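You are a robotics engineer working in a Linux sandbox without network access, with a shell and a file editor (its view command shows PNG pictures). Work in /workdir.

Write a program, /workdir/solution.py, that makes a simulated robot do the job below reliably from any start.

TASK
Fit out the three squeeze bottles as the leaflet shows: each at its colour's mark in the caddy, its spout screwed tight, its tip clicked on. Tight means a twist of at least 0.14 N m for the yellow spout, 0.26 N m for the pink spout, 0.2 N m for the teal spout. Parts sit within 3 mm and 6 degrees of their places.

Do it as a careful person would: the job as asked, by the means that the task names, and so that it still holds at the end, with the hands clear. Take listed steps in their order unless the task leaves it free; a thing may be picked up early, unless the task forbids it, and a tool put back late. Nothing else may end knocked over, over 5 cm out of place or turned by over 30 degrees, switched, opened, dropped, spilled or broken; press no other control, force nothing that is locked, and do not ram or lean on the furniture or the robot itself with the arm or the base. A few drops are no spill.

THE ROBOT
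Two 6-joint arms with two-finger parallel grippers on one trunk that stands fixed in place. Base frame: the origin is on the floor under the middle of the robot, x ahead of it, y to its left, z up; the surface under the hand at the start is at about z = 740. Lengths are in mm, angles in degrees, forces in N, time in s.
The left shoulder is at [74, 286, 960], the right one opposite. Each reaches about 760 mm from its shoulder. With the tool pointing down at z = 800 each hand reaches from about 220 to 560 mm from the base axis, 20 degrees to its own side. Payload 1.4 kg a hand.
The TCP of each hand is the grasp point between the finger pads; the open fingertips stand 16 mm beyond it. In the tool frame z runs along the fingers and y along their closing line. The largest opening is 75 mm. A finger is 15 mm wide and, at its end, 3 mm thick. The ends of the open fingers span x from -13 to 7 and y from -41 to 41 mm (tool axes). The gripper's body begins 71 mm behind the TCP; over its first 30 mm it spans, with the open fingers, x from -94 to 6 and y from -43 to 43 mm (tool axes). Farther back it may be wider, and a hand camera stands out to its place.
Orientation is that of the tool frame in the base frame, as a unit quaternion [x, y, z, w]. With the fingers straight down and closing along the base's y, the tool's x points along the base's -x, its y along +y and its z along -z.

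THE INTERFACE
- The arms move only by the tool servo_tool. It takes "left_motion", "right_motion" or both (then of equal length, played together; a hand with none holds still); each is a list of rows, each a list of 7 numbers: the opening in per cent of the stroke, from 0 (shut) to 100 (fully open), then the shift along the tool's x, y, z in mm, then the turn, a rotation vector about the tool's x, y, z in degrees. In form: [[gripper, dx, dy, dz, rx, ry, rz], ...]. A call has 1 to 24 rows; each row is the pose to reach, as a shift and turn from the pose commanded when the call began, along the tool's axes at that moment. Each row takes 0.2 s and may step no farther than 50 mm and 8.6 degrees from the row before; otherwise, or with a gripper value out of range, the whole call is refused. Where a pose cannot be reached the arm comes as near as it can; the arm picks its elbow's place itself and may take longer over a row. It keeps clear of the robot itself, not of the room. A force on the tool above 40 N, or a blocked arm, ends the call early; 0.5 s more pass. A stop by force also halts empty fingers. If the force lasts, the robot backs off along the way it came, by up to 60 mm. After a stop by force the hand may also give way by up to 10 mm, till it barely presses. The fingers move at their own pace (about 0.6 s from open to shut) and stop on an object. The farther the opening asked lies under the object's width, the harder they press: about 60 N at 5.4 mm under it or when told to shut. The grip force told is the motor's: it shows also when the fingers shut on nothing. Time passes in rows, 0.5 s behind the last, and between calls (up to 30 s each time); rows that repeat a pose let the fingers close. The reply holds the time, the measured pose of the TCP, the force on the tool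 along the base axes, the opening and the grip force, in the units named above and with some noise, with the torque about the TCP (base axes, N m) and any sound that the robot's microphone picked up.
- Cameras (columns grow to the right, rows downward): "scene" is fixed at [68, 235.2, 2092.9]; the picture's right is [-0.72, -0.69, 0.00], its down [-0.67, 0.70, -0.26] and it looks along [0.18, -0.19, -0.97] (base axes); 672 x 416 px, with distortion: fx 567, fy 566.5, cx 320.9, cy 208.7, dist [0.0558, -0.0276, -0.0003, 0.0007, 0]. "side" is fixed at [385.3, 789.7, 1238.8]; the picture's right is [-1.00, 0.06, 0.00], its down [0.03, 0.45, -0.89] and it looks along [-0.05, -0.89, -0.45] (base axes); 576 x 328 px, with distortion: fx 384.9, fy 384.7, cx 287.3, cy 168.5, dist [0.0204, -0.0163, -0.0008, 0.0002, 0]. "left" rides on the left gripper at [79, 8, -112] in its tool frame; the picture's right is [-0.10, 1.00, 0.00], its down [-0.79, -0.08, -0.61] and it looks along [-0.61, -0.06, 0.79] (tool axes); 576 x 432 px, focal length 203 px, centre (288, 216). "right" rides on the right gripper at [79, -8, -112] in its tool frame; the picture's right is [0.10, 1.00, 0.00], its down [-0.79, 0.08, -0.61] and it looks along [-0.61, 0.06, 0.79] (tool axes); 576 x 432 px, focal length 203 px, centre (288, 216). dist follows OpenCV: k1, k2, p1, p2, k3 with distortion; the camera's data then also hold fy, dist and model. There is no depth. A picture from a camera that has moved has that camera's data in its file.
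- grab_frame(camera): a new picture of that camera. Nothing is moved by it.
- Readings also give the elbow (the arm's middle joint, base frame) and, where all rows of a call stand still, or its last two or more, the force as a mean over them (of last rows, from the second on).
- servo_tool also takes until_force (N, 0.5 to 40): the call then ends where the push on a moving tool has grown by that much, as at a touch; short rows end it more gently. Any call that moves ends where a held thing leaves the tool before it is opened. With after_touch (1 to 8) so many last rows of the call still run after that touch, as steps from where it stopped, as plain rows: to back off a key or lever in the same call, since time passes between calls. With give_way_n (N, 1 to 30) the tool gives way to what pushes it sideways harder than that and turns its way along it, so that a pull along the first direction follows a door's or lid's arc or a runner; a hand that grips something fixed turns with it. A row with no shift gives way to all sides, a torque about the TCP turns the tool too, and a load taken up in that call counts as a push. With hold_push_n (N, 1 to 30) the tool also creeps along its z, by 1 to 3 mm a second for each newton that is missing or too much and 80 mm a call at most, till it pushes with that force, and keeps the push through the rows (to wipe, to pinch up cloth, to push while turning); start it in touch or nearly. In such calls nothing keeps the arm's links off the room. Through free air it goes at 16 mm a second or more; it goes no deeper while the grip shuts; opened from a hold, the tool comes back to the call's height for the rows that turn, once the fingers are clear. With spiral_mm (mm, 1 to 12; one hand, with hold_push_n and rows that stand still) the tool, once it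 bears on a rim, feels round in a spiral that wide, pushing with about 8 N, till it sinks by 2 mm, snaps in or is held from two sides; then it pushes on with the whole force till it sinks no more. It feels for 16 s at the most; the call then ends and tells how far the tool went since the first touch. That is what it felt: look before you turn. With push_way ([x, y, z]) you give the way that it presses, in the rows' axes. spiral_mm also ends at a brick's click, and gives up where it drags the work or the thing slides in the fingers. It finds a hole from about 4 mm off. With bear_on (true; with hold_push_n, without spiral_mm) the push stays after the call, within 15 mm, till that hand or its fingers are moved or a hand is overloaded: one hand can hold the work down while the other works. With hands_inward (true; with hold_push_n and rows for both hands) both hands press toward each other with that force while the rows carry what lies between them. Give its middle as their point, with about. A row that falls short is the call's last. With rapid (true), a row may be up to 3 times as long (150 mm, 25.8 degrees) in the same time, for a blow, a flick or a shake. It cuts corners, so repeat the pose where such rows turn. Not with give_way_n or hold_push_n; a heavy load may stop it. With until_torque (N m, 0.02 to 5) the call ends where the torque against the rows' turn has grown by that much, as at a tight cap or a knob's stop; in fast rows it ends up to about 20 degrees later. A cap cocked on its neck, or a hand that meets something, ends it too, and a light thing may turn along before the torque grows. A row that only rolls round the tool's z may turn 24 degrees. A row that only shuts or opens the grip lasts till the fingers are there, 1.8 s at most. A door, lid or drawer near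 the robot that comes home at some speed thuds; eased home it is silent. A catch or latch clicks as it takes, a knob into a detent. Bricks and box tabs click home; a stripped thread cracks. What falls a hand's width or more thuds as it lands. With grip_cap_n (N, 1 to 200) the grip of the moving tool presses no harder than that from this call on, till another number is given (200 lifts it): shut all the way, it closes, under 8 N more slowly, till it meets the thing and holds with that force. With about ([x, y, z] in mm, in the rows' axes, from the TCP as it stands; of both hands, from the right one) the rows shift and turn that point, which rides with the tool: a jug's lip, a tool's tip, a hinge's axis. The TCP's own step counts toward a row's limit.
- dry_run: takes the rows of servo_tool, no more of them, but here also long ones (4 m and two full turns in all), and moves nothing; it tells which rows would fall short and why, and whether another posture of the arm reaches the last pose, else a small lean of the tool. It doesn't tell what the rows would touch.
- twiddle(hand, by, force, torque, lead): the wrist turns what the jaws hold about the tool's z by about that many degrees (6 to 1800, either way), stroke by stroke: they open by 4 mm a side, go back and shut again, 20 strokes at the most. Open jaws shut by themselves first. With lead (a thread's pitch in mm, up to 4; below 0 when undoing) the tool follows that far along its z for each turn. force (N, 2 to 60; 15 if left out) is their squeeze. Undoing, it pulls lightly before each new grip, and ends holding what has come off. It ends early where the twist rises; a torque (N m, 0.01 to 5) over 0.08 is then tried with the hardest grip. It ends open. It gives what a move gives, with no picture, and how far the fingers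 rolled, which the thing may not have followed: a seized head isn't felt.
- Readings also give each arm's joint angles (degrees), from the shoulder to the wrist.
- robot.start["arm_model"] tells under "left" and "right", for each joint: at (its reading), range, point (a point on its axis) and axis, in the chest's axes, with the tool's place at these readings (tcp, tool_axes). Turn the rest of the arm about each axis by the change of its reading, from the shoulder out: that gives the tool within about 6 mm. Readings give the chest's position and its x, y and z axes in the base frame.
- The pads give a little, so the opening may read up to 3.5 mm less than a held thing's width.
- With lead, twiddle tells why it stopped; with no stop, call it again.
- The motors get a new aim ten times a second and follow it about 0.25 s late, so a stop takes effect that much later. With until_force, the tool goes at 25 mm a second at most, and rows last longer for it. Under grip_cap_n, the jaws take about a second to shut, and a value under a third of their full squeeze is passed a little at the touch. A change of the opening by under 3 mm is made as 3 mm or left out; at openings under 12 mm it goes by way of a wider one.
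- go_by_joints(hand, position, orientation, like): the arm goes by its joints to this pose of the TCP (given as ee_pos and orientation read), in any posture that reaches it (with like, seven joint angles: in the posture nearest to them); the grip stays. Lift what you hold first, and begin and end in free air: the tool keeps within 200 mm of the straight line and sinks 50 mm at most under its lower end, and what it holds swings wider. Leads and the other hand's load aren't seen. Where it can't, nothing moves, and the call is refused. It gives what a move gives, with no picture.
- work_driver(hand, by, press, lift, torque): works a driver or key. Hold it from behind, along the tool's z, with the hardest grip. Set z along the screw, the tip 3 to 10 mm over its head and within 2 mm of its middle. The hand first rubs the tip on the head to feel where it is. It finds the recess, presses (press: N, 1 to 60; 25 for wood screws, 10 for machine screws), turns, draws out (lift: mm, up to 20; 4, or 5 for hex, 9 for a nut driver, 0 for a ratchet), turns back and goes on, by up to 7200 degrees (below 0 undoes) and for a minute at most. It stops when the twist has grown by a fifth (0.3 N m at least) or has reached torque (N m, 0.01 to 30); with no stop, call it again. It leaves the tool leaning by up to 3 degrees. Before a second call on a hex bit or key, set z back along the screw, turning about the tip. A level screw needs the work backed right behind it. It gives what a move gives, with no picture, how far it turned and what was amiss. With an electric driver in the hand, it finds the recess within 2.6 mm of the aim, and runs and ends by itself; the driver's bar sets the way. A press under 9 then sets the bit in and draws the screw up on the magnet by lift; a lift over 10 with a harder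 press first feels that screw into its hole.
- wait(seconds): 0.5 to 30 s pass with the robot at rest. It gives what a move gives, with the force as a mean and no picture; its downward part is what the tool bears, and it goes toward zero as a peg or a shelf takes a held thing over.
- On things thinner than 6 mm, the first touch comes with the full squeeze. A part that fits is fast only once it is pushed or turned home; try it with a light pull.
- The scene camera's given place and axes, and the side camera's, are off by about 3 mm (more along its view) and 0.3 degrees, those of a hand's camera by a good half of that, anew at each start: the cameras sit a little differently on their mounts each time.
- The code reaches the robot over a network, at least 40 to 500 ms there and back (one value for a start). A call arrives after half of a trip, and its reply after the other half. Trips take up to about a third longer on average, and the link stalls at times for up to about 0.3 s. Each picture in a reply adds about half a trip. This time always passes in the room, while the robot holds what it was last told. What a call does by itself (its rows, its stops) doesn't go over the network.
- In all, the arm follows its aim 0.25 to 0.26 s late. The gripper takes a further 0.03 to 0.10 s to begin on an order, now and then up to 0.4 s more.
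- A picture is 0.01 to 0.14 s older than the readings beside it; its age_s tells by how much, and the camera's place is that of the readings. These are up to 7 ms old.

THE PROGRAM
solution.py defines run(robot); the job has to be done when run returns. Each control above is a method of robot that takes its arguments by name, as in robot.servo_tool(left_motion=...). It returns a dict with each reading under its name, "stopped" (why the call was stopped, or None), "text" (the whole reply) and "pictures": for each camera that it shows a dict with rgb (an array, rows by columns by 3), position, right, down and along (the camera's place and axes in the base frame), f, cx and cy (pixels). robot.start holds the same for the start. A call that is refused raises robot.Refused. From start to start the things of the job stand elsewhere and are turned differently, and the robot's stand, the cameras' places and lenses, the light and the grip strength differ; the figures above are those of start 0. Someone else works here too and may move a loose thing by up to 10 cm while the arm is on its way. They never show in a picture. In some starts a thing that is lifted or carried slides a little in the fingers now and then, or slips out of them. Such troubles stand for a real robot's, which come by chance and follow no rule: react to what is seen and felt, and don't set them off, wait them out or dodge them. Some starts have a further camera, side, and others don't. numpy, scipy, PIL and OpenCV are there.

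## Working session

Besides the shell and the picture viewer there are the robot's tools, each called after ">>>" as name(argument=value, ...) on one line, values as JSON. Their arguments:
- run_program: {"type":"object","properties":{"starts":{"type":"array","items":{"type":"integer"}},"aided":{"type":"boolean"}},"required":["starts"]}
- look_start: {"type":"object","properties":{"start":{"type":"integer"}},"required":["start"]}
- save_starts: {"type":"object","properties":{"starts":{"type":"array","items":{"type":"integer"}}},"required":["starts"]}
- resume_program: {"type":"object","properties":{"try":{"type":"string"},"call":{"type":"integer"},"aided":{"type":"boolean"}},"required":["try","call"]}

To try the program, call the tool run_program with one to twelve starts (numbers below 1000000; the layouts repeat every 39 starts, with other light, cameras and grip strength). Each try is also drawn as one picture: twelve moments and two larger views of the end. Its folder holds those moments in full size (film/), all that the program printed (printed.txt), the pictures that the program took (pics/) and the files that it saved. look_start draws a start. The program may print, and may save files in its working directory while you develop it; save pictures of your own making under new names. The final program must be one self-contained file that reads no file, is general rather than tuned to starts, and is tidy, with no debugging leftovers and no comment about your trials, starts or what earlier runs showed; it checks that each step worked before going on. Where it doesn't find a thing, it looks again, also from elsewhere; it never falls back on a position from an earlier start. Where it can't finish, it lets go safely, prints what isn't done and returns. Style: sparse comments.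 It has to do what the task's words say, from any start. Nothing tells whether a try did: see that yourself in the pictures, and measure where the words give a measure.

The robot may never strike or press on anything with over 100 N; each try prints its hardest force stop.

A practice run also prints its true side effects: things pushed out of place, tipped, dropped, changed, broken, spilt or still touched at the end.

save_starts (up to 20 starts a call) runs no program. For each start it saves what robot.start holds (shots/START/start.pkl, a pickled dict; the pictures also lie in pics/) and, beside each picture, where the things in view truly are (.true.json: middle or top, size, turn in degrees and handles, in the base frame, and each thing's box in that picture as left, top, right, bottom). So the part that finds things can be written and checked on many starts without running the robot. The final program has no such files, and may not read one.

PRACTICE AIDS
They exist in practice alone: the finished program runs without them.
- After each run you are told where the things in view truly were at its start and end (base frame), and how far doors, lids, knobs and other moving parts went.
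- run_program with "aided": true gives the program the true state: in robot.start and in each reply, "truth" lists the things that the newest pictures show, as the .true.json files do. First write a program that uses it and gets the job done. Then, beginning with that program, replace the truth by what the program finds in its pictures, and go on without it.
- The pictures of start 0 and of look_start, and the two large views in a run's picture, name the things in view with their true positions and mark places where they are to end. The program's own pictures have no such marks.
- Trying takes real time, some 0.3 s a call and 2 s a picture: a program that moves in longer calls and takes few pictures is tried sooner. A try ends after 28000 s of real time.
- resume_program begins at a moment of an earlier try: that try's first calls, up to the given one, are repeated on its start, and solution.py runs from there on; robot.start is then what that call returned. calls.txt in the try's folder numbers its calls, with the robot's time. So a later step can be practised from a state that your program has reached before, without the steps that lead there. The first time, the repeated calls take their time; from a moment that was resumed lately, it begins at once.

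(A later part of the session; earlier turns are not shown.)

```bash
cd /workdir/dev; cat src/d*.py src/e*.py
```

```text
# ---------------------------------------------------------------- moving an arm

FRICTION = rad([0.35, 1.2, 0.9, 0.7, 0.55, 0.55])
STICK_SLIP = rad([0.12, 0.5, 0.35, 0.15, 0.13, 0.13])
BACKLASH = rad(0.13)
STIFFNESS = np.array([80.0, 80, 80, 10, 10, 10]) * 1000
# Spread of an arm's errors: joint offsets, base shift and tilt, tool shift and turn, and the joints' passing play.
ARM_SPREAD = np.r_[rad([2.0] * 6), [6.0] * 3, rad([0.3] * 2), [1.5] * 3, rad([0.6] * 3), rad([0.16] * 6)]
LEVER_LENGTHS = np.array([500.0, 550, 400, 240, 180, 120])
PAD_MIDDLE = np.array([0.0, 0.0, 9.0])


class Trouble(Exception):
    """A step went wrong; the scene has to be looked at again."""


class Shifted(Trouble):
    """A part lies a little otherwise than planned for."""


def between(A, B, step, turn=7.0):
    """Poses on the straight way from A to B."""
    shift, spin = B[:3, 3] - A[:3, 3], rotvec(B[:3, :3] @ A[:3, :3].T)
    n = int(max(norm(shift) / step, np.degrees(norm(spin)) / turn)) + 1
    return [pose(rot(spin * s) @ A[:3, :3], A[:3, 3] + shift * s) for s in np.arange(1, n + 1) / n]


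def search_way(from_start, from_goal, free):
    """Grows ways from both ends at random till two of them can be joined."""
    random = np.random.default_rng(0)
    ends = np.array([from_start[0][0], from_goal[0][0]])
    for ways, others in [(from_start, from_goal), (from_goal, from_start)] * 400:
        aim = random.uniform(ends.min(0) - rad([35, 50, 40, 40, 40, 30]), ends.max(0) + rad([35, 0, 20, 40, 40, 30]))
        way = min(ways, key=lambda way: norm(way[-1] - aim))
        a = way[-1] + (aim - way[-1]) * min(1, 0.5 / norm(aim - way[-1]))
        if leeway(a) > 1 and free(way[-1], a):
            ways.append(way + [a])
            other = min(others, key=lambda way: norm(way[-1] - a))
            if free(a, other[-1]):
                return (ways[-1] + other[::-1])[::1 if ways is from_start else -1][1:]
    return None


class Arm:
    def __init__(self, world, hand, error):
        self.world, self.hand, self.error = world, hand, error
        self.aim = self.read()
        self.opening = 75.0
        self.held = self.grasp = self.steadies = None
        self.lag = {1: FRICTION.copy(), -1: -FRICTION}
        self.last_way = np.zeros(6)
        self.seen_at = self.joints
        self.camera = self.given_camera = self.blank = None

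    def reading(self, name):
        return np.array(self.world.reply[f'{self.hand}_{name}'], float)

    def read(self):
        return pose(Rotation.from_quat(self.reading('orientation')).as_matrix(), self.reading('ee_pos'))

    @property
    def joints(self):
        a = ik(self.hand, self.read())
        if a is None:
            q, s = self.reading('joint angles'), SIDE[self.hand]
            a = rad([-s * q[0], q[1], q[3] - 90, q[4] - 90, s * (q[5] - 90), s * q[6]])
        return a - BACKLASH * self.last_way

    @property
    def width(self):
        return float(self.reading('gripper_width'))

    @property
    def engaged(self):
        return self.held or self.steadies

    def tool(self, a=None, error=None):
        """The tool's true pose."""
        e = self.error if error is None else error
        T = fk(self.hand, (self.joints if a is None else a) + e[:6] + e[17:])
        return moved(T, np.r_[e[6:11], 0], arm_base(self.hand)) @ pose(rot(e[14:17]), e[11:14])

    def solve(self, T):
        """The joint angles that bring the tool truly to T, or None."""
        e, base = self.error, arm_base(self.hand)
        a = ik(self.hand, inv(moved(np.eye(4), np.r_[e[6:11], 0], base)) @ T @ inv(pose(rot(e[14:17]), e[11:14])))
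        return None if a is None else a - e[:6] - e[17:]

    def body(self, a=None, width=None):
        """What the other arm has to keep clear of."""
        a = self.joints if a is None else a
        return *arm_balls(self.hand, a), self.tool(a), width or self.width

    def levers(self, a, point):
        """How a point of the tool shifts and turns with each joint."""
        a = a + self.error[:6]
        return jacobian(self.hand, a, apply(fk(self.hand, a), point))

    def send(self, aims, **options):
        """Plays poses as rows; tells whether all of them ran."""
        if self.aim is None:
            self.regain()
        dense = []
        for T in aims:
            dense += between(dense[-1] if dense else self.aim, T, 48, 8.4)
        while dense:
            part, dense = dense[:24], dense[24:]
            steps = [inv(self.aim) @ T for T in part]
            rows = [[self.opening / 0.75, *D[:3, 3].tolist(), *np.degrees(rotvec(D[:3, :3])).tolist()] for D in steps]
            reply = self.world.call('servo_tool', **{self.hand + '_motion': rows}, **options)
            self.aim = part[-1]
            if reply['stopped'] or any('out of reach' in key for key in reply):
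                note('STOPPED', reply['stopped'], [v for key, v in reply.items() if 'out of reach' in key])
                self.aim = None
                return False
        return True

    def regain(self):
        """After a stop the commanded pose is unknown: gives it anew."""
        T = self.read()
        self.world.call('go_by_joints', hand=self.hand, position=T[:3, 3].tolist(),
                        orientation=Rotation.from_matrix(T[:3, :3]).as_quat().tolist())
        self.aim = T

    def follow(self, path, rest=3, learn=True, press=0.0):
        """Moves through joint angles, each joint led by as much as its friction holds it back.

        The soft joints are led on farther so as to press down by so many newtons (one value, or one a row)."""
        if self.aim is None:
            self.regain()
        start = self.joints
        turned, way, aims = start.copy(), np.zeros(6), []
        idle = start + BACKLASH * self.last_way + (self.lag[1] + self.lag[-1]) / 2
        for a, force in zip(path, np.broadcast_to(press, len(path))):
            moving = np.abs(a - turned) > rad(0.12)
            way[moving], turned[moving] = np.sign(a - turned)[moving], a[moving]
            led = np.where(way == 0, idle, turned + np.where(way > 0, self.lag[1], self.lag[-1]) + BACKLASH * way)
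            if force:
                led = led - force * self.levers(a, PAD_MIDDLE)[2] / STIFFNESS
            aims.append(fk(self.hand, np.clip(led, LOW, HIGH)))
        if not self.send(aims + aims[-1:] * rest):
            raise Trouble(f'the {self.hand} arm was stopped')
        stirred = np.abs(self.joints - start) > rad(0.1)
        self.last_way = np.where(stirred & (way != 0), way, self.last_way)
        if learn and rest > 1 and not (self.held and self.held.shape is Caddy):
            short = turned - self.joints
            for s in (1, -1):
                change = np.where(stirred, 0.35 * short, s * rad(0.15)) * (way == s)
                self.lag[s] = s * np.clip(s * (self.lag[s] + change), 0.1 * FRICTION, 2.5 * FRICTION)

    def straight(self, A, B, step):
        """Joint angles on the straight way from A to B, as far as the arm reaches."""
        return list(itertools.takewhile(lambda a: leeway(a) > -1, map(self.solve, between(A, B, step))))

    def line(self, T, step, partly=False):
        path = self.straight(self.tool(), T, step)
        if not partly and leeway(self.solve(T)) <= -1:
            raise Trouble('a straight move is out of reach')
        if path:
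            self.follow(path)

    def bear(self, *forces):
        """Stays where it is and presses down by these forces in turn."""
        self.follow([self.joints] * len(forces), rest=2, learn=False, press=forces)

    def route(self, start, goal, room):
        """Joint angles by which the arm, with what it holds, gets from start to goal clear of everything."""
        other = self.world.other(self)
        given = dict(but=(self.held, other.held), opening=max(self.width, 0 if self.held else self.opening),
                     beside=other.body(), load=self.held and apply(self.grasp, self.held.shape.cloud))
        ends = [(a, self.world.gaps(self, a, **given) - 1) for a in (start, goal)]
        ends = [(a, np.minimum(gaps, max(gaps.min(), 0) + room / 3)) for a, gaps in ends]

        def free(a, b):
            sweep, share, spare = np.abs(b - a) @ LEVER_LENGTHS + 1, 0.0, 0.0
            while share < 1:
                share = min(share + max(spare, 24) / sweep, 1.0)
                q = a + (b - a) * share
                need = np.minimum(*[gaps + np.degrees(np.abs(q - end).max()) * room / 30 for end, gaps in ends])
                spare = (self.world.gaps(self, q, **given) - np.minimum(need, room)).min()
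                if spare < 0:
                    return False
            return True

        def raised(a):
            T = self.tool(a)
            above = [self.solve(W) for W in (lifted(T, 40), backed(T, 50), lifted(T, 90), lifted(T, 150))]
            folded = [a + rad([0, -t, t / 2, t / 2, 0, 0]) for t in (12, 25, 45)] + [a - rad([0, t, 0, 0, 0, 0]) for t in (12, 25)]
            return [a] + [q for q in above + folded if leeway(q) > 1 and free(a, q)]

        if free(start, goal):
            return [goal]
        near_start, near_goal = raised(start), raised(goal)
        for a, b in sorted(itertools.product(near_start, near_goal), key=lambda p: norm(p[0] - start) + norm(p[1] - goal)):
            if free(a, b):
                return [a, b, goal]
        return search_way([[start, a] for a in near_start], [[goal, b] for b in near_goal], free) if room < 10 else None

    def travel(self, goal, rest=3, make_way=True):
        other = self.world.other(self)
        stops = self.route(self.joints, goal, 18)
        if not stops and make_way and other.park():
            stops = self.route(self.joints, goal, 18)
        stops = stops or self.route(self.joints, goal, 7)
        if not stops:
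            note('NO WAY', np.degrees(self.joints), np.degrees(goal))
            raise Trouble(f'no free way for the {self.hand} arm')
        path = [self.joints]
        for b in stops:
            a = path[-1]
            ends = np.array([fk(self.hand, q)[:3, 3] for q in np.linspace(a, b, 6)])
            n = max(norm(np.diff(ends, axis=0), axis=1).sum() / (22 if self.held else 30), np.degrees(norm(b - a)) / 6)
            if n > 0.01:
                s = np.linspace(0, 1, int(n) + 3)[1:]
                path += [a + (b - a) * share for share in (s + s * s * (3 - 2 * s)) / 2]
        self.follow(path[1:] or path, rest)

    def park(self):
        """Folds a free arm out of the way; tells whether it moved."""
        goal = rad([40 * SIDE[self.hand], 0, 0, -10, 0, 0])
        if self.engaged or np.abs(self.joints - goal).max() < rad(5):
            return False
        self.travel(goal, rest=1, make_way=False)
        return True

    def settle(self, T, within, point=PAD_MIDDLE, way=UP, along=1.0, tries=5):
        """Works a point of the tool toward its place at the pose T; gives the miss that is left.

        A miss along the given way counts only by the share along, and a turn about the upright hardly at all."""
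        W = np.diag([1.0, 1, 1, 20, 20, 8])
        W[:3, :3] -= (1 - along) * np.outer(way, way)
        for left in range(tries, -1, -1):
            now, a = self.tool(), self.joints
            miss = W @ np.r_[apply(T, point) - apply(now, point), rotvec(T[:3, :3] @ now[:3, :3].T)]
            if not left or max(norm(miss[:3]), norm(miss[3:]) - 0.2) < within:
                break
            J, options = W @ self.levers(a, point), []
            for chosen in list(itertools.product((0, 1), repeat=6))[1:]:
                step = np.linalg.solve((J * chosen).T @ (J * chosen) + 20 * np.eye(6), (J * chosen).T @ miss)
                if (np.abs(step) > rad(0.12)).sum() == sum(chosen):
                    options.append((norm(J @ step - miss) ** 2 + norm(J * STICK_SLIP * chosen) ** 2, step))
            if not options:
                break
            step = min(options, key=lambda o: o[0])[1]
            self.follow([a + step * share for share in ((0.5, 1) if np.abs(step).max() > rad(0.8) else (1,))], rest=2)
        return norm(miss[:3])

    def grip(self, opening, **options):
        if self.aim is None:
            self.regain()
        self.opening = opening
        self.send([self.aim] * 2, **options)
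        return self.width

    def release(self, opening, retreat):
        self.grip(min(opening, 75.0))
        self.steadies = None
        self.line(backed(self.tool(), retreat), 7, partly=True)


# ---------------------------------------------------------------- where things are

def mosaic(shots, z, measure, step=4.0):
    """The pictures' mean view from above of the plane at height z, with the place of each cell."""
    P = grid(np.arange(100, 860, step), np.arange(-640, 640, step), [z]).reshape(int(760 / step), -1, 3)
    total, count = np.zeros(P.shape[:2], np.float32), np.zeros(P.shape[:2], np.float32)
    for shot in shots:
        uv = shot.project(P)
        weight = shot.in_clear(uv) * (local(shot.T, P)[..., 2] > 50) * (300 / norm(P - shot.eye, axis=2)) ** 4
        total += measure(shot.sample(uv)) * weight
        count += weight
    return total / np.maximum(count, 1e-6), count > 0.005, P


def best_match(image, P, template, yaws, allowed=True):
    """Slides a template, a function of its own x and y, over a mosaic; gives the best score and pose."""
    step = P[1, 0, 0] - P[0, 0, 0]
    span = np.arange(-85, 86) * step
    cells = grid(span, span, [0])
    best = -np.inf, None
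    for yaw in yaws:
        kernel = template(*(cells @ rz(rad(yaw)))[:, :2].T).reshape(len(span), -1).astype(np.float32)
        score = np.where(allowed, cv2.filter2D(image.astype(np.float32), -1, kernel, borderType=cv2.BORDER_CONSTANT), -np.inf)
        at = np.unravel_index(score.argmax(), score.shape)
        if score[at] > best[0]:
            best = score[at], pose(rz(rad(yaw)), P[at])
    return best


def contrast(inside, outside):
    return inside / inside.sum() - outside / outside.sum()


def board_template(x, y):
    beyond = np.maximum(np.abs(x) - BOARD_HALF[0], np.abs(y) - BOARD_HALF[1])
    return contrast((beyond < 0) & (beyond > -35), (beyond > 0) & (beyond < 30))


def caddy_template(x, y, holes=HOLES.values()):
    hole = np.min([np.hypot(x - h, y) for h in holes], 0)
    return contrast((hole > HOLE_RADIUS + 2) & (hole < 35), hole < HOLE_RADIUS - 2)


def leaflet_template(x, y):
    beside = np.abs(x) - SHEET_HALF[0]
    return contrast((beside < 0) & (y > 0) & (y < 40), (beside < 30) & (y > -30) & (y < 30) & ((y < 0) | (beside > 8)))


def greyness(rgb):
    return rgb @ GREY / (rgb.sum(-1) + 20)


def landmarks():
    rim = circle(36)
    holes = [(rim * HOLE_RADIUS + [x, 0, CADDY_HALF[2]], cross(UP, rim), -rim) for x in HOLES.values()]
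    top = polyline(rectangle(*CADDY_HALF), 4)
    return {'board': (polyline(rectangle(*BOARD_HALF - [1.6, 1.6, 0]), 5), GREY, 15.0),
            'caddy': ([np.vstack(k) for k in zip(top, *holes)], RED, 10.0)}


class World:
    """What is known of the scene and of the arms' errors, kept up to date from the hand cameras' pictures."""

    LANDMARKS = landmarks()
    SLOT = {'left': slice(0, 23), 'right': slice(23, 46), 'board': slice(46, 52), 'caddy': slice(52, 58)}

    def __init__(self, robot):
        self.robot, self.reply = robot, robot.start
        self.errors = np.zeros(58)
        self.spread = np.diag(np.r_[ARM_SPREAD, ARM_SPREAD, np.full(12, 1e-4)] ** 2)
        self.arms = {hand: Arm(self, hand, self.errors[self.SLOT[hand]]) for hand in SIDE}
        self.places = {'board': None, 'caddy': None, 'leaflet': None}
        self.parts = {(colour, shape): Part(colour, shape) for shape in (BOTTLE, SPOUT, TIP) for colour in HOLES}
        self.reserved = np.zeros((0, 3))
        self.station, self.marks_read = None, False
        for hand, arm in self.arms.items():
            shot = Shot(robot.start['pictures'][hand])
            shot.T = arm.given_camera = inv(arm.read()) @ shot.T
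            arm.camera, arm.blank = calibrate_mount(shot, arm.width), shot
            shot.cover(hand_pieces(arm.width), 6)

    def call(self, name, **arguments):
        try:
            self.reply = getattr(self.robot, name)(**arguments)
        except self.robot.Refused as refusal:
            raise Trouble(f'{name} was refused: {refusal}')
        self.update_parts()
        return self.reply

    def update_parts(self):
        for part in self.parts.values():
            if part.on_caddy is not None:
                part.T = self.places['caddy'] @ part.on_caddy
        for arm in self.arms.values():
            if arm.held:
                arm.held.T = arm.tool() @ arm.grasp

    def other(self, arm):
        return self.arms['left' if arm.hand == 'right' else 'right']

    def under(self, part):
        return self.parts[part.colour, BOTTLE if part.shape is SPOUT else SPOUT]

    def fitted(self):
        return [part for part in self.parts.values() if part.on_caddy is not None]

    def loose(self):
        return [part for part in self.parts.values() if part.T is not None and part.on_caddy is None]

    def fix(self, part, T):
        part.T, part.on_caddy = T, inv(self.places['caddy']) @ T

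    def set_place(self, name, T, spread):
        slot = self.SLOT[name]
        self.places[name] = T
        self.spread[slot, :] = self.spread[:, slot] = 0
        self.spread[slot, slot] = np.diag(np.maximum(spread, 1e-4) ** 2)

    def loosen(self, name, mm, degrees):
        slot = self.SLOT[name]
        self.spread[slot, slot] += np.diag(np.array([mm, mm, 0, 0, 0, rad(degrees)]) ** 2)

    def snap(self, arm):
        """A new picture of that hand's camera, placed by the arm's readings alone."""
        shot = Shot(self.robot.grab_frame(camera=arm.hand)['pictures'][arm.hand])
        a = ik(arm.hand, shot.T @ inv(arm.given_camera))
        shot.arm, shot.joints = arm, arm.joints if a is None else a - BACKLASH * arm.last_way
        shot.T = arm.tool(shot.joints) @ arm.camera
        other = self.other(arm)
        shot.cover([apply(arm.tool(shot.joints), P) for P in hand_pieces(arm.width)], 2)
        shot.cover([c + r * box_points((-0.8,) * 3, (0.8,) * 3, 2) for c, r in zip(*arm_balls(other.hand, other.joints))], 2)
        if not other.held:
            pieces = hand_pieces(other.width) + [other.camera[:3, 3] + box_points((-85, -14, -28), (20, 14, 4), 30)]
            shot.cover([apply(other.tool(), P) for P in pieces], 4)
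        self.note_solids(shot)
        return shot

    def note_solids(self, shot):
        """Tells a picture what may stand in its line of sight."""
        shot.solids = [(part, part.T) for part in self.parts.values() if part.T is not None]
        shot.boxes, other = [], self.other(shot.arm)
        if self.places['caddy'] is not None:
            shot.boxes.append(('caddy', self.places['caddy'], -CADDY_HALF[None], CADDY_HALF[None]))
        if other.held:
            low, high = hand_boxes(other.width)
            shot.boxes += [('hand', other.tool() @ np.diag([1, side, 1, 1]), low - 1, high + 1) for side in (1, -1)]

    def foresee(self, arm, T):
        """A picture without content, as the open hand would take it at the pose T."""
        shot = copy.copy(arm.blank)
        shot.arm, shot.T = arm, T @ arm.camera
        self.note_solids(shot)
        return shot

    def landmark_edges(self, shot, name, reach):
        """The points of a landmark near which the picture has an edge, with their normals and offsets."""
        (P, along, outward), weights, least = self.LANDMARKS[name]
        T = self.places[name]
        P = apply(T, P)
        seen = shot.sees(P, but=(name,), rim=3)
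        n = shot.normals(P[seen], along[seen] @ T[:3, :3].T, outward[seen] @ T[:3, :3].T)
        offset, ok = shot.edges(P[seen], n, weights, reach, least)
        shot.found[name] = (ok & (np.abs(offset) < 1.5)).sum(), seen.sum()
        return P[seen][ok], n[ok], offset[ok]

    def locate(self, shot, reach=None, names=('board', 'caddy')):
        """Refines the picture's place, the arm's errors and the landmarks' places by the landmarks' edges."""
        arm, slot = shot.arm, self.SLOT[shot.arm.hand]
        play = slice(slot.stop - 6, slot.stop)
        kept = 0.97 * np.exp(-np.degrees(np.abs(shot.joints - arm.seen_at).max()) / 12)
        arm.seen_at = shot.joints
        self.errors[play] *= kept
        self.spread[play, :] *= kept
        self.spread[:, play] *= kept
        self.spread[play, play] += np.diag(ARM_SPREAD[17:] ** 2) * (1 - kept ** 2)
        names = [name for name in names if self.places[name] is not None]
        errors, places = self.errors.copy(), dict(self.places)
        shot.T = arm.tool(shot.joints) @ arm.camera
        lever = np.zeros((6, 58))
        for i, nudge in enumerate(np.diag(ARM_SPREAD / 1000)):
            T = arm.tool(shot.joints, arm.error + nudge) @ arm.camera
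            lever[:, slot.start + i] = np.r_[T[:3, 3] - shot.eye, rotvec(T[:3, :3] @ shot.T[:3, :3].T)] / nudge[i]
        if reach is None:
            doubt = np.sqrt(np.diag(lever @ self.spread @ lever.T))
            reach = np.clip(2.5 * shot.f * (doubt[:3].max() / 250 + doubt[3:].max()), 5, 24)
        prior, change, shot.found = np.linalg.inv(self.spread), np.zeros(58), {}
        for reach in np.geomspace(reach, 2, 3 + int(reach / 6)):
            rows, offsets = [np.zeros((0, 58))], [[]]
            for name in names:
                P, n, offset = self.landmark_edges(shot, name, reach)
                g = shot.slope(P, n)
                J = -np.c_[g, cross(P - shot.eye, g)] @ lever
                J[:, self.SLOT[name]] = np.c_[g, cross(P - self.places[name][:3, 3], g)]
                rows.append(J)
                offsets.append(offset)
            J, offset, step = np.vstack(rows), np.concatenate(offsets), np.zeros(58)
            for scale in (reach, reach / 2, reach / 3, reach / 3):
                w = trust(J @ step - offset, scale) / max(reach / 4, 1.0) ** 2
                H = prior + J.T @ (J * w[:, None])
                step = np.linalg.solve(H, J.T @ (w * offset) - prior @ change)
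            change += step
            self.errors[:46] = errors[:46] + change[:46]
            for name in ('board', 'caddy'):
                if places[name] is not None:
                    self.places[name] = moved(places[name], change[self.SLOT[name]], places[name][:3, 3])
            shot.T = arm.tool(shot.joints) @ arm.camera
        self.spread = np.linalg.inv(H)
        self.update_parts()
        self.note_solids(shot)
        return shot

    def look(self, arm, **options):
        before = self.errors.copy(), self.spread.copy(), dict(self.places)
        shot = self.locate(self.snap(arm), **options)
        if shot.belies('caddy'):
            self.errors[:], self.spread, self.places = before
            raise Trouble('the caddy is not where it was')
        return shot

    def find_board(self, shots):
        grey, seen, P = mosaic(shots, BOARD_TOP, greyness)
        wood = np.percentile(grey[seen & (np.abs(P[..., 1]) < 450) & (P[..., 0] > 230) & (P[..., 0] < 600)], 20)
        score, T = best_match(np.clip((grey - wood) / -wood, 0, 1) * seen + 0.3 * ~seen, P, board_template,
                              range(-180, 0, 5), P[..., 0] > 280)
        self.set_place('board', shifted(T, -UP * BOARD_HALF[2]), np.array([20, 20, 0, 0, 0, rad(4)]))
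        return score

    def find_leaflet(self, shots):
        blue, seen, P = mosaic(shots, TABLE, lambda rgb: np.log(rgb[..., 2] + 10))
        board = np.abs(local(self.places['board'], P))[..., :2] - BOARD_HALF[:2]
        seen &= board.max(2) > 6
        wood = np.percentile(blue[seen & (board.max(2) < 60)], 40)
        score, self.places['leaflet'] = best_match(np.clip(blue - wood, 0, 0.6) * seen + 0.15 * ~seen, P, leaflet_template,
                                                   range(-135, -44, 2), P[..., 0] > self.places['board'][0, 3] + 60)
        return score

    def find_caddy(self, shots):
        red, seen, P = mosaic(shots, BOARD_TOP + 2 * CADDY_HALF[2], lambda rgb: np.log(rgb[..., 0] + 15))
        near = (np.abs(local(self.places['board'], P))[..., :2] < BOARD_HALF[:2] + 110).all(2)
        score, T = best_match(np.where(seen, red, np.median(red[seen])), P, caddy_template, range(-180, 0, 4), near)
        self.set_place('caddy', shifted(T, -UP * CADDY_HALF[2]), np.r_[[6.0] * 3, rad([5, 5, 4])])
        return score

    def read_marks(self, shots):
        """Turns the caddy's frame so that each colour's hole is at its mark; tells whether the marks leave no doubt."""
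        votes = {}
        for turn in (0, np.pi):
            T = self.places['caddy'] @ pose(rz(turn), [0, 0, 0])
            seen = coloured = 0.0
            for shot in shots:
                slant = -(local(T, shot.eye)[1] + CADDY_HALF[1]) / norm(shot.eye - T[:3, 3])
                for colour in ('pink', 'teal') if slant > 0.15 else ():
                    P = apply(T, grid(HOLES[colour] + np.arange(-12, 13, 6), [-CADDY_HALF[1] - 0.5], [-4, 0, 4]))
                    P = P[shot.sees(P, but=('caddy',))]
                    if len(P):
                        seen += slant * len(P)
                        coloured += slant * shot.sample(shot.project(P), shot.colour_mask(colour)).sum()
            votes[turn] = (coloured - 0.25 * seen) / (seen + 10)
        if votes[np.pi] > votes[0]:
            self.places['caddy'] = self.places['caddy'] @ pose(rz(np.pi), [0, 0, 0])
        return abs(votes[0] - votes[np.pi]) > 0.08

    def level_caddy(self):
        """A caddy that is seen nearly flat on the board or the table stands exactly so."""
        T = self.places['caddy']
        foot = min((TABLE, BOARD_TOP), key=lambda z: abs(T[2, 3] - CADDY_HALF[2] - z))
        if angle(T[:3, 2], UP) < 2.0:
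            T = pose(rz(np.arctan2(T[1, 0], T[0, 0])), [*T[:2, 3], foot + CADDY_HALF[2]])
            self.set_place('caddy', T, np.array([2, 2, 0, 0, 0, rad(1)]))

    def ground(self, P, but=()):
        """Each point's distance from everything but the parts and the arms."""
        d = box_distance(P, STAND, STAND_HALF)
        if 'floor' not in but:
            d = np.minimum(d, P[:, 2] - TABLE)
        if self.places['board'] is not None and 'floor' not in but:
            d = np.minimum(d, box_distance(P, self.places['board'], BOARD_HALF))
        if self.places['leaflet'] is not None and 'leaflet' not in but:
            d = np.minimum(d, box_distance(P, self.places['leaflet'] @ SHEET, SHEET_HALF))
        if self.places['caddy'] is not None and 'caddy' not in but:
            d = np.minimum(d, Caddy.distance(local(self.places['caddy'], P)))
        return d

    def distance(self, P, but=()):
        """Each point's distance from everything but the arms; parts that are far off count as balls."""
        parts = [part for part in self.parts.values() if part.T is not None and part not in but]
        rough = distances(np.reshape([part.middle for part in parts], (-1, 3)), P)
        rough -= np.array([part.shape.span for part in parts])[:, None]
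        for i in np.flatnonzero(rough.min(1) < 30):
            near = rough[i] < 30
            rough[i, near] = parts[i].shape.distance(local(parts[i].T, P[near]))
        return np.minimum(self.ground(P, but), rough.min(0, initial=np.inf))

    def gap(self, *given, **named):
        return self.gaps(*given, **named).min()

    def gaps(self, arm, a, but=(), opening=None, load=None, beside=None):
        """The room around each point of an arm at the joint angles a; beside is the other arm's body."""
        T = arm.tool(a)
        P = hand_points(arm.hand, arm.width if opening is None else opening)
        balls, radii = (each[3:] for each in arm_balls(arm.hand, a))
        P = np.concatenate([apply(T, P) + np.outer(P[:, 2] > 8, UP * FINGERTIP_ALLOWANCE),
                            apply(T, np.zeros((0, 3)) if load is None else load), balls])
        d = np.minimum(self.distance(P, but), box_distance(P, TRUNK, TRUNK_HALF))
        if beside is not None:
            centres, sizes, tool, width = beside
            d = np.minimum(d, (distances(centres, P) - sizes[:, None]).min(0) - 8)
            rough = distances(apply(tool, [[0, 0, -90]]), P)[0] - 135
            near = rough < 70
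            if near.any():
                rough[near] = hand_distance(local(tool, P[near]), width) - 2
            d = np.minimum(d, rough)
        d[-len(radii):] -= radii
        return d

    def floor(self, P):
        return np.where((np.abs(local(self.places['board'], P)[:, :2]) < BOARD_HALF[:2]).all(1), BOARD_TOP, TABLE)

    def resting(self, part, T0, mm=20.0, tilt=None):
        """What is expected of a loose part: it touches the ground, near T0, and has the given tilt if there is one."""
        middle = UP * part.shape.length / 2

        def prior(T):
            gap = self.ground(apply(T, part.shape.cloud), but=('leaflet',)).min()
            terms = [[gap / 0.3], (apply(T, middle) - apply(T0, middle)) / mm, (T[:3, 2] - T0[:3, 2]) / 0.3]
            if tilt is not None:
                terms.append(T[:2, 2] / 0.003 if tilt in (0, 180) else [(angle(T[:3, 2], UP) - tilt) / 0.5])
            return np.concatenate(terms)
        return prior

    def rest_tilt(self, part, T):
        """The tilt of a part that rests on level ground; None where it is propped on something."""
        tilt = min(part.shape.rests, key=lambda t: abs(t - angle(T[:3, 2], UP)))
        P = apply(T, part.shape.cloud)
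        beside = self.distance(P, but=(part, 'floor')).min()
        propped = np.ptp(self.floor(np.vstack([P + 3 * d for d in circle(4)]))) > 0 or beside < 4
        return None if propped and abs(tilt - angle(T[:3, 2], UP)) > 6 else tilt
```

```bash
cd /workdir/dev; cat src/f*.py src/g*.py src/h*.py
```

```text
# ---------------------------------------------------------------- finding the parts

AXES = [direction(tilt, heading) for tilt in (0, 25, 45, 60, 75, 90, 105, 118, 135, 155, 180)
        for heading in np.linspace(0, 360, max(int(20 * np.sin(rad(tilt))), 1), endpoint=False)]
FACE_AREA = {BOTTLE: (250, 2200), SPOUT: (380, 1500), TIP: (70, 450)}


class Blob:
    """A patch of one colour in a picture."""

    def __init__(self, shot, pixels):
        self.shot, self.pixels, self.uv = shot, pixels, pixels.mean(0)
        self.ray = shot.ray(self.uv)
        self.whole = shot.in_clear(pixels[:, None] + 2 * circle(4)[:, :2]).mean() > 0.985

    def area(self, point):
        """Square millimetres that it covers across the line of sight, if it lies at that point."""
        return len(self.pixels) * local(self.shot.T, point)[2] ** 3 / norm(point - self.shot.eye) / self.shot.f ** 2

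    def miss(self, point):
        return norm(cross(point - self.shot.eye, self.ray))


def blobs_of(world, shot, colour):
    mask = shot.colour_mask(colour).copy()
    for part in world.parts.values():
        if part.colour == colour and part.T is not None and local(shot.T, part.middle)[2] > 40:
            mask &= 1 - cv2.dilate(paint(shot, part.shape, part.T, 0, shot.size), np.ones((5, 5)))
    C = world.places['caddy']
    mark = apply(C, grid(HOLES[colour] + np.array([-19, 19]), [-CADDY_HALF[1]], [-11, 11]))
    if local(C, shot.eye)[1] < -CADDY_HALF[1] and (local(shot.T, mark)[:, 2] > 20).all():
        window = cv2.fillConvexPoly(np.zeros_like(mask), cv2.convexHull(shot.project(mark).round().astype(np.int32)), 1)
        mask &= 1 - cv2.dilate(window, np.ones((3, 3)))
    count, labels, stats, _ = cv2.connectedComponentsWithStats(cv2.morphologyEx(mask, cv2.MORPH_CLOSE, np.ones((3, 3))))
    found = []
    for i in range(1, count):
        x, y, w, h, area = stats[i]
        if 10 <= area < 20000:
            found.append(Blob(shot, np.argwhere(labels[y:y + h, x:x + w] == i)[:, ::-1] + [x, y]))
    return [blob for blob in found if blob.ray[2] < -0.25]


def crossing(eyes, rays):
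    across = [np.eye(3) - np.outer(ray, ray) for ray in rays]
    return np.linalg.solve(sum(across) + 1e-9 * np.eye(3), sum(A @ eye for A, eye in zip(across, eyes)))


def sightings(world, blobs):
    """Points where the rays of blobs from several pictures meet, each with those blobs."""
    groups = {}
    for a, b in itertools.combinations(blobs, 2):
        if a.shot is b.shot or angle(a.ray, b.ray) < 8:
            continue
        point = crossing([a.shot.eye, b.shot.eye], [a.ray, b.ray])
        slack = 3 + 0.28 * np.sqrt(a.area(point).clip(0))
        if not (TABLE - 5 < point[2] < 930 and 170 < point[0] < 800 and abs(point[1]) < 620) or a.miss(point) > slack / 2:
            continue
        group = tuple(c for c in blobs if c.miss(point) < slack and c.area(point) > 25)
        if len({c.shot for c in group}) > 1:
            groups[group] = crossing([c.shot.eye for c in group], [c.ray for c in group])
    found, used = [], set()
    for group in sorted(groups, key=lambda g: (-len(g), sum(c.miss(groups[g]) for c in g))):
        on_leaflet = box_distance(groups[group][None], world.places['leaflet'] @ SHEET, SHEET_HALF + [5, 5, 9])[0] < 5
        if len(set(group) - used) > 1 and not on_leaflet:
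            found.append((groups[group], group))
        used |= set(group)
    return found


def likeness(shape, T, views):
    """How well a part at T matches its blobs, each shifted onto it, and the shift in space that would need."""
    overlaps, aims = [], []
    middle = apply(T, shape.coloured[0].mean(0))
    for blob, corner, window in views:
        shift = np.zeros(2)
        for final in (False, True):
            mask = paint(blob.shot, shape, T, corner - shift, np.array(window.shape[::-1]))
            m = cv2.moments(mask, True)
            if not final and m['m00']:
                shift = blob.uv - corner - np.array([m['m10'], m['m01']]) / m['m00']
        overlaps.append((mask & window).sum() / (mask | window).sum())
        aims.append(blob.shot.ray(blob.shot.project(middle) + shift))
    return np.mean(overlaps), crossing([view[0].shot.eye for view in views], aims) - middle


def recognise(world, part, point, blobs):
    """The part's best pose at a sighting, with a score from 0 to 1."""
    shape = part.shape
    ranked = sorted(blobs, key=lambda b: (not b.whole, -len(b.pixels) * b.area(point)))
    if not FACE_AREA[shape][0] < ranked[0].area(point) < FACE_AREA[shape][1]:
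        return 0.0, None
    chosen = [ranked[0]]
    while len(chosen) < 5:
        others = [b for b in ranked if all(b.shot is not c.shot for c in chosen) and b.area(point) > FACE_AREA[shape][0] / 2]
        novelty = [min(angle(b.ray, c.ray) for c in chosen) * len(b.pixels) ** 0.5 * (1 if b.whole else 0.15) for b in others]
        if not others or len(chosen) > 1 and max(novelty) < 60:
            break
        chosen.append(others[np.argmax(novelty)])
    if len(chosen) < 2:
        return 0.0, None
    views = []
    for blob in chosen:
        half = int(np.abs(blob.pixels - blob.uv).max() * 1.5) + 6
        corner, window = blob.uv.round().astype(int) - half, np.zeros((2 * half, 2 * half), np.uint8)
        window[tuple((blob.pixels - corner).T[::-1])] = 1
        views.append((blob, corner, window))
    guesses = []
    for axis in AXES:
        T = pose(frame(axis), point - axis * shape.coloured[0][:, 2].mean())
        overlap, shift = likeness(shape, T, views)
        guesses.append((overlap, shifted(T, shift)))
    guesses.sort(key=lambda g: -g[0])
    shots, tried, best = list(dict.fromkeys(b.shot for b in chosen + ranked))[:7], [], (0.0, None)
    for overlap, T in guesses:
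        if len(tried) == 4 or overlap < max(0.4, guesses[0][0] - 0.15):
            break
        if any(angle(T[:3, 2], axis) < 50 for axis in tried):
            continue
        tried.append(T[:3, 2])
        T, _ = fit_part(part, T, shots, lambda T: np.zeros(1), (3, 2))
        afloat = abs(world.ground(apply(T, shape.cloud), but=('leaflet',)).min())
        T, share = fit_part(part, T, shots, world.resting(part, T, tilt=world.rest_tilt(part, T)), (2, 2, 1.5))
        score = (likeness(shape, T, views)[0] + share) / 2 - 0.02 * max(afloat - 3, 0)
        score -= 0.06 * (shape is not TIP and T[2, 2] < -0.9)
        note('   cand', part, likeness(shape, T, views)[0], share, afloat, angle(T[:3, 2], UP))
        best = max(best, (score, T), key=lambda b: b[0])
    return best


def find_parts(world, shots, least):
    """Looks in the pictures for the parts whose places are unknown."""
    for colour in HOLES:
        missing = [part for part in world.parts.values() if part.colour == colour and part.T is None]
        if not missing:
            continue
        seen = sightings(world, [blob for shot in shots for blob in blobs_of(world, shot, colour)])[:8]
        options = [(*recognise(world, part, *sighting), part, sighting[0], len(sighting[1]))
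                   for part in missing for sighting in seen]
        taken = []
        for score, T, part, point, count in sorted(options, key=lambda o: -o[0] - 0.02 * min(o[4], 5)):
            if score > least and part.T is None and all(norm(point - other) > 15 for other in taken):
                part.T, part.score = T, score
                taken.append(point)


# ---------------------------------------------------------------- looking round

# The left hand's lookouts as x, y, z, heading and lean; the right hand's are their mirror images.
LOOKOUTS = [(270, 110, 975, -10, -5), (290, 340, 985, 15, 0), (400, 340, 965, 5, 15), (400, 230, 955, -50, 10),
            (385, 110, 960, -5, 20)]
FURTHER_LOOKOUTS = [(320, 200, 950, -90, 0), (330, 380, 950, 70, 0), (440, 160, 960, 30, 20), (250, 260, 940, 0, -10),
                    (400, 30, 975, -45, 30)]


def look_round(world, lookouts):
    shots = []
    for arm in sorted(world.arms.values(), key=lambda arm: abs(arm.tool()[1, 3])):
        side = SIDE[arm.hand]
        if arm.engaged:
            continue
        world.other(arm).park()
        for x, y, z, heading, lean in lookouts:
            a = arm.solve(pose(attitude(heading * side, lean), [x, y * side, z]))
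            if leeway(a) > 1 and world.gap(arm, a) > 20 and arm.route(arm.joints, a, 18):
                arm.travel(a)
                shots.append(world.snap(arm))
    return shots


def find_furniture(world, shots):
    world.find_board(shots)
    for shot in shots + shots:
        world.locate(shot)
    world.find_leaflet(shots)


def find_caddy(world, shots):
    """Finds the caddy anew, unless the pictures show it where it was."""
    if world.places['caddy'] is not None:
        for shot in shots:
            world.landmark_edges(world.locate(shot, names=('board',)), 'caddy', 3)
        found, seen = np.sum([shot.found['caddy'] for shot in shots], 0)
        note('  caddy check', found, seen)
        if found > 0.3 * seen:
            return
    world.station, world.marks_read = None, False
    world.find_caddy(shots)
    for shot in shots + shots:
        world.locate(shot, reach=8)
    world.level_caddy()


def confirmed(shots, part, T):
    """How much of a part's outline at T borders on its colour; 0.5 where the pictures hardly show that place."""
    seen, coloured = np.transpose([showing(shot, part, T) for shot in shots])
    weights = np.maximum(seen - 0.2, 0) / [norm(shot.eye - T[:3, 3]) ** 2 / 250 ** 2 for shot in shots]
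    return (weights @ coloured + 0.05) / (weights.sum() + 0.1)


def check_parts(world, shots):
    """Forgets the parts that are not where they were, and notes those that have come into their places."""
    for part in world.parts.values():
        supported = part.shape is BOTTLE or world.under(part).on_caddy is not None
        if part.T is not None and part.on_caddy is None:
            part.T, _ = fit_part(part, part.T, shots, world.resting(part, part.T, 3, world.rest_tilt(part, part.T)), (3, 2, 1.5))
        if part.T is not None: note('  check', part, confirmed(shots, part, part.T))
        if part.T is not None and (confirmed(shots, part, part.T) < 0.35 or part.on_caddy is not None and not supported):
            part.forget()
        if part.T is None and supported and confirmed(shots, part, seat_of(world, part)) > 0.6:
            world.fix(part, seat_of(world, part))
        for shot in shots:
            world.note_solids(shot)


def survey(world):
    """Looks round till everything is found."""
    shots = [world.snap(arm) for arm in world.arms.values()]
    for lookouts, least in (LOOKOUTS, 0.48), (FURTHER_LOOKOUTS, 0.36):
        shots += look_round(world, lookouts)
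        if world.places['board'] is None:
            find_furniture(world, shots)
        find_caddy(world, shots)
        for shot in shots:
            world.locate(shot, reach=4)
        world.marks_read = world.marks_read or world.read_marks(shots)
        check_parts(world, shots)
        find_parts(world, shots, least)
        missing = [str(part) for part in world.parts.values() if part.T is None] + ['caddy\'s marks'] * (not world.marks_read)
        note('SURVEY', missing, compare(world, REC[0]) if REC[0] and REC[0].truth else '')
        if not missing:
            return
    print('Not found:', ', '.join(missing))


# ---------------------------------------------------------------- planning grasps

# grips: a height on the part's axis, with that point's x and z in the tool's axes
# leans: the tool's leans at which the part may be put in its place
# releases: for each tilt at which it is left to rest, the tilts from which it comes there by itself
# seat: how high it first sits on the part under it; entry: how far it goes in till then
Handling = collections.namedtuple('Handling', 'grips squeeze approach leans releases seat entry')
HANDLING = {
    BOTTLE: Handling([(66, 0, 4)], 25, 58, range(-70, 61, 10), {0: (0,), 90: (90,)}, None, HOLE_DEPTH),
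    SPOUT: Handling([(9, 0, 8.5), (10, 0, 11.5)], 60, 48, (-80, -72, -64, -8, 0, 8, 16, 24), {0: (0, 12, 24), 118: (118, 104, 90)}, 96.5, 8.5),
    TIP: Handling([(12, 0, 8), (12, 0, 11), (12, 2.5, 12.5), (12, -2.5, 12.5)], 30, 32, (-88, -80, -72, -64, -56, -8, 0, 8, 16, 24),
                  {0: (0,), 90: (90, 105, 120)}, 32.0, 10.0),
}
ROOM, CLEARANCES = 4.0, (5.0, 1.5, -1.5, -4.5)
FINGERTIPS = np.r_[hand_points('left', 0)[:, 2] > 4, np.zeros(len(BALL_RADII) - 3)]
HAND_CORNERS = np.array([[-92.0, 0, -51], [98, 0, -109]])
Move = collections.namedtuple('Move', 'cost grasp pick place last', defaults=[None, None, None, False])


class Grasp:
    """A way to hold a part; lean is the tool's lean when the part is upright."""

    def __init__(self, arm, shape, lean, grip):
        self.arm, self.shape, self.lean, self.height = arm, shape, lean, grip[0]
        self.point = np.array([grip[1], 0.0, grip[2]])
        self.on_part = pose(attitude(0, lean), UP * self.height) @ pose(np.eye(3), -self.point)
        self.width = 2 * shape.radius_at(self.height)

    def tool(self, T, spin):
        return T @ pose(rz(rad(spin)), [0, 0, 0]) @ self.on_part


def room_at(world, arm, tools, but, opening, spare=2.0, beside=None):
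    """The least room around an arm at these poses; minus infinity where it does not reach one."""
    angles = [arm.solve(T) for T in tools]
    if min(map(leeway, angles)) < spare or np.ptp(angles, axis=0).max() > 1:
        return -np.inf
    return min(world.gap(arm, a, but, opening, beside=beside) for a in angles)


def best_tool(world, grasp, part, T, spins, clear, rise=25.0, spare=4.0):
    """The cost and the tool's pose of the best way to have a grasp on a part at T, or None.

    The open fingers stand clear by so many millimetres a side (their tips may brush things by what that lacks), and the part can rise by so many."""
    arm, options = grasp.arm, []
    for spin in spins:
        tool = grasp.tool(T, spin)
        a = arm.solve(tool) if apply(tool, HAND_CORNERS)[:, 2].min() > TABLE + ROOM else None
        if leeway(a) > spare:
            awkward = (abs(a[4]) + abs(a[5])) / 4 + (angle(-tool[:3, 2], UP) / 60) ** 2 + max(grasp.point[2] - 8, 0) / 12
            options.append((10 / leeway(a) + awkward, a, tool))
    found, opening = [], grasp.width + 2 * max(clear, 1.5)
    brush = FINGERTIPS * max(1.5 - clear, 0) * (grasp.point[2] > 10)
    for cost, a, tool in sorted(options, key=lambda o: o[0]):
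        if len(found) == 4 or any(cost + 0.25 > other for other, _ in found):
            break
        others = backed(tool, HANDLING[grasp.shape].approach), lifted(tool, rise)
        if (world.gaps(arm, a, (part,), opening) + brush).min() > ROOM and room_at(world, arm, others, (part,), opening) > ROOM:
            found.append((cost + 4 / max(world.gap(arm, a, (part, 'floor'), opening + 8), 2), tool))
    return min(found, key=lambda f: f[0], default=None)


def by_cost(options):
    return sorted(filter(None, options), key=lambda option: option[0])


def on_end(T):
    return abs(T[2, 2]) > 0.966


def laid(world, shape, spot, axis):
    """The pose of a part that is set down with its middle over the spot."""
    T = pose(frame(axis), np.r_[spot, 0] - axis * shape.length / 2)
    return lifted(T, world.floor(np.r_[spot, 0][None])[0] - apply(T, shape.cloud)[:, 2].min())


def seat_of(world, part):
    """Where a part sits once it is put in its place, before it is screwed or pushed home."""
    if part.shape is BOTTLE:
        return world.places['caddy'] @ pose(np.eye(3), [HOLES[part.colour], 0, CADDY_HALF[2] - HOLE_DEPTH])
    return lifted(world.under(part).T, HANDLING[part.shape].seat)


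def free_spots(world, part, hands, count):
    """Level places with room around them, first those near the part and handy for these hands."""
    radius = part.shape.span
    spots = grid(np.arange(235, 620, 15), np.arange(-450, 451, 15), [TABLE + 5])
    beyond = np.abs(local(world.places['board'], spots)[:, :2]) - BOARD_HALF[:2]
    ahead = spots[:, 0] - world.places['board'][0, 3]
    spots = spots[(np.abs(beyond.max(1)) > radius + 8) & (ahead > -SAFE_STRIP) & ((ahead < 0) | (beyond[:, 1] < 0))]
    things = [apply(other.T, other.shape.cloud[::3]) for other in world.parts.values() if other is not part and other.T is not None]
    P = np.vstack([*things, world.reserved, apply(world.places['caddy'], Caddy.cloud)])
    room = np.array([(norm(P[:, :2] - spot[:2], axis=1) - (P[:, 2] - BOARD_TOP).clip(0) / 4).min() for spot in spots])
    room = np.minimum(room, box_distance(spots, world.places['leaflet'] @ SHEET, SHEET_HALF) - 20) - radius
    spots, room = spots[room > 8, :2], room[room > 8]
    cost = norm(spots - part.middle[:2], axis=1) / 300 + 30 / np.minimum(room, 80)
    for hand in hands:
        cost += ((norm(spots - arm_base(hand)[:2], axis=1) - 350) / 150) ** 2
    chosen = []
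    for spot in spots[np.argsort(cost)]:
        if len(chosen) < count and all(norm(spot - other) > 45 for other in chosen):
            chosen.append(spot)
    return chosen


class Planner:
    """Finds moves for a loose part: straight to its place, or to a rest from which it can be gripped anew."""

    def __init__(self, world, part):
        self.world, self.part, self.shape, self.how = world, part, part.shape, HANDLING[part.shape]

    def pick(self, grasp, T, clear=5.0):
        spins = range(0, 360, 15) if on_end(T) else (0, 180, -12, 12, 168, 192)
        found = best_tool(self.world, grasp, self.part, pose(frame(T[:3, 2]), T[:3, 3]), spins, clear)
        failures = sum(other.arm is grasp.arm and abs(other.lean - grasp.lean) < 12 for other in self.part.failed)
        return found and (found[0] + 1.5 * failures, found[1])

    def picks(self, T, clear):
        """The grasps by which the part can be taken as it lies at T, each with its cost and the tool's pose."""
        tilt = angle(T[:3, 2], UP)
        leans = sorted(np.arange(-48, 61, 12 if on_end(T) else 6), key=abs)
        for lean, sign, grip, arm in itertools.product(leans, (1, -1), self.how.grips, self.world.arms.values()):
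            if sign > 0 or not on_end(T):
                grasp = Grasp(arm, self.shape, (lean + sign * tilt + 180) % 360 - 180, grip)
                pick = self.pick(grasp, T, clear)
                if pick:
                    yield Move(pick[0], grasp, pick[1])

    def final(self, grasp):
        """The move that puts the part in its place with this grasp, or None."""
        place = best_tool(self.world, grasp, self.part, seat_of(self.world, self.part), range(0, 360, 10), 4,
                          self.how.entry + 16, 6.0)
        return place and Move(place[0] + max(grasp.lean, 0) / 30, grasp, None, place[1], True)

    def finals(self):
        choices = itertools.product(self.world.arms.values(), self.how.leans, self.how.grips)
        return by_cost(self.final(Grasp(arm, self.shape, lean, grip)) for arm, lean, grip in choices)

    def direct(self, T):
        best = None
        for move in self.finals:
            pick = (not best or move.cost + 0.5 < best.cost) and self.pick(move.grasp, T)
            if pick and (not best or move.cost + pick[0] < best.cost):
                best = move._replace(cost=move.cost + pick[0], pick=pick[1])
        return best

    def transfer(self, picks, spot, rest, heading):
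        """The best move that leaves the part resting at a spot, or None."""
        best = None
        for tilt in self.how.releases[rest]:
            headings = range(0, 360, 30) if tilt != rest == 0 else [heading]
            for T in [laid(self.world, self.shape, spot, direction(tilt, h)) for h in headings]:
                for move in picks:
                    cost = move.cost + abs(tilt - rest) / 20
                    if best and cost + 0.7 > best.cost:
                        break
                    place = best_tool(self.world, move.grasp, self.part, T, (0, 180) if tilt else range(0, 360, 20), 4)
                    if place and (not best or cost + place[0] < best.cost):
                        best = move._replace(cost=cost + place[0], place=place[1])
        return best

    def detour(self, picks, onward):
        """A move to a free spot; with the planner onward, to one from which that can bring the part to its place."""
        found = []
        hands = [moves[0].grasp.arm.hand for moves in (picks, onward and onward.finals) if moves]
        for rank, spot in enumerate(free_spots(self.world, self.part, hands, 16) if picks else ()):
            for rest in self.how.releases:
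                options = []
                for heading in range(0, 360, 30) if rest else [0]:
                    T = laid(self.world, self.shape, spot, direction(rest, heading))
                    then = onward.direct(T) if onward else Move(0.0)
                    if then:
                        options.append((then.cost + rank / 8 + (rest > 0 and self.shape is not TIP), heading))
                for cost, heading in sorted(options):
                    move = self.transfer(picks, spot, rest, heading)
                    if move:
                        found.append(move._replace(cost=move.cost + cost))
                        break
            if len(found) > 2:
                break
        return min(found, key=lambda move: move.cost, default=None)

    def way_out(self, onward):
        """A detour; for a part that is hemmed in, the fingers may have to brush it on their way down."""
        for clear in CLEARANCES:
            picks = by_cost(self.picks(self.part.T, clear))
            move = self.detour(picks, onward) or self.detour(picks, None)
            if move:
                return move
        return None

    def next_move(self):
        return self.finals and (self.direct(self.part.T) or self.way_out(self))

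    def amended(self, move, grasp, onward):
        """The rest of a move, for the grasp that the hand has in fact."""
        if abs((grasp.lean - move.grasp.lean + 180) % 360 - 180) < 6:
            return move
        fits = onward is self and np.abs(np.subtract(self.how.leans, grasp.lean)).min() < 6
        held = [Move(0.0, grasp)]
        return fits and self.final(grasp) or self.detour(held, onward) or self.detour(held, None)
```

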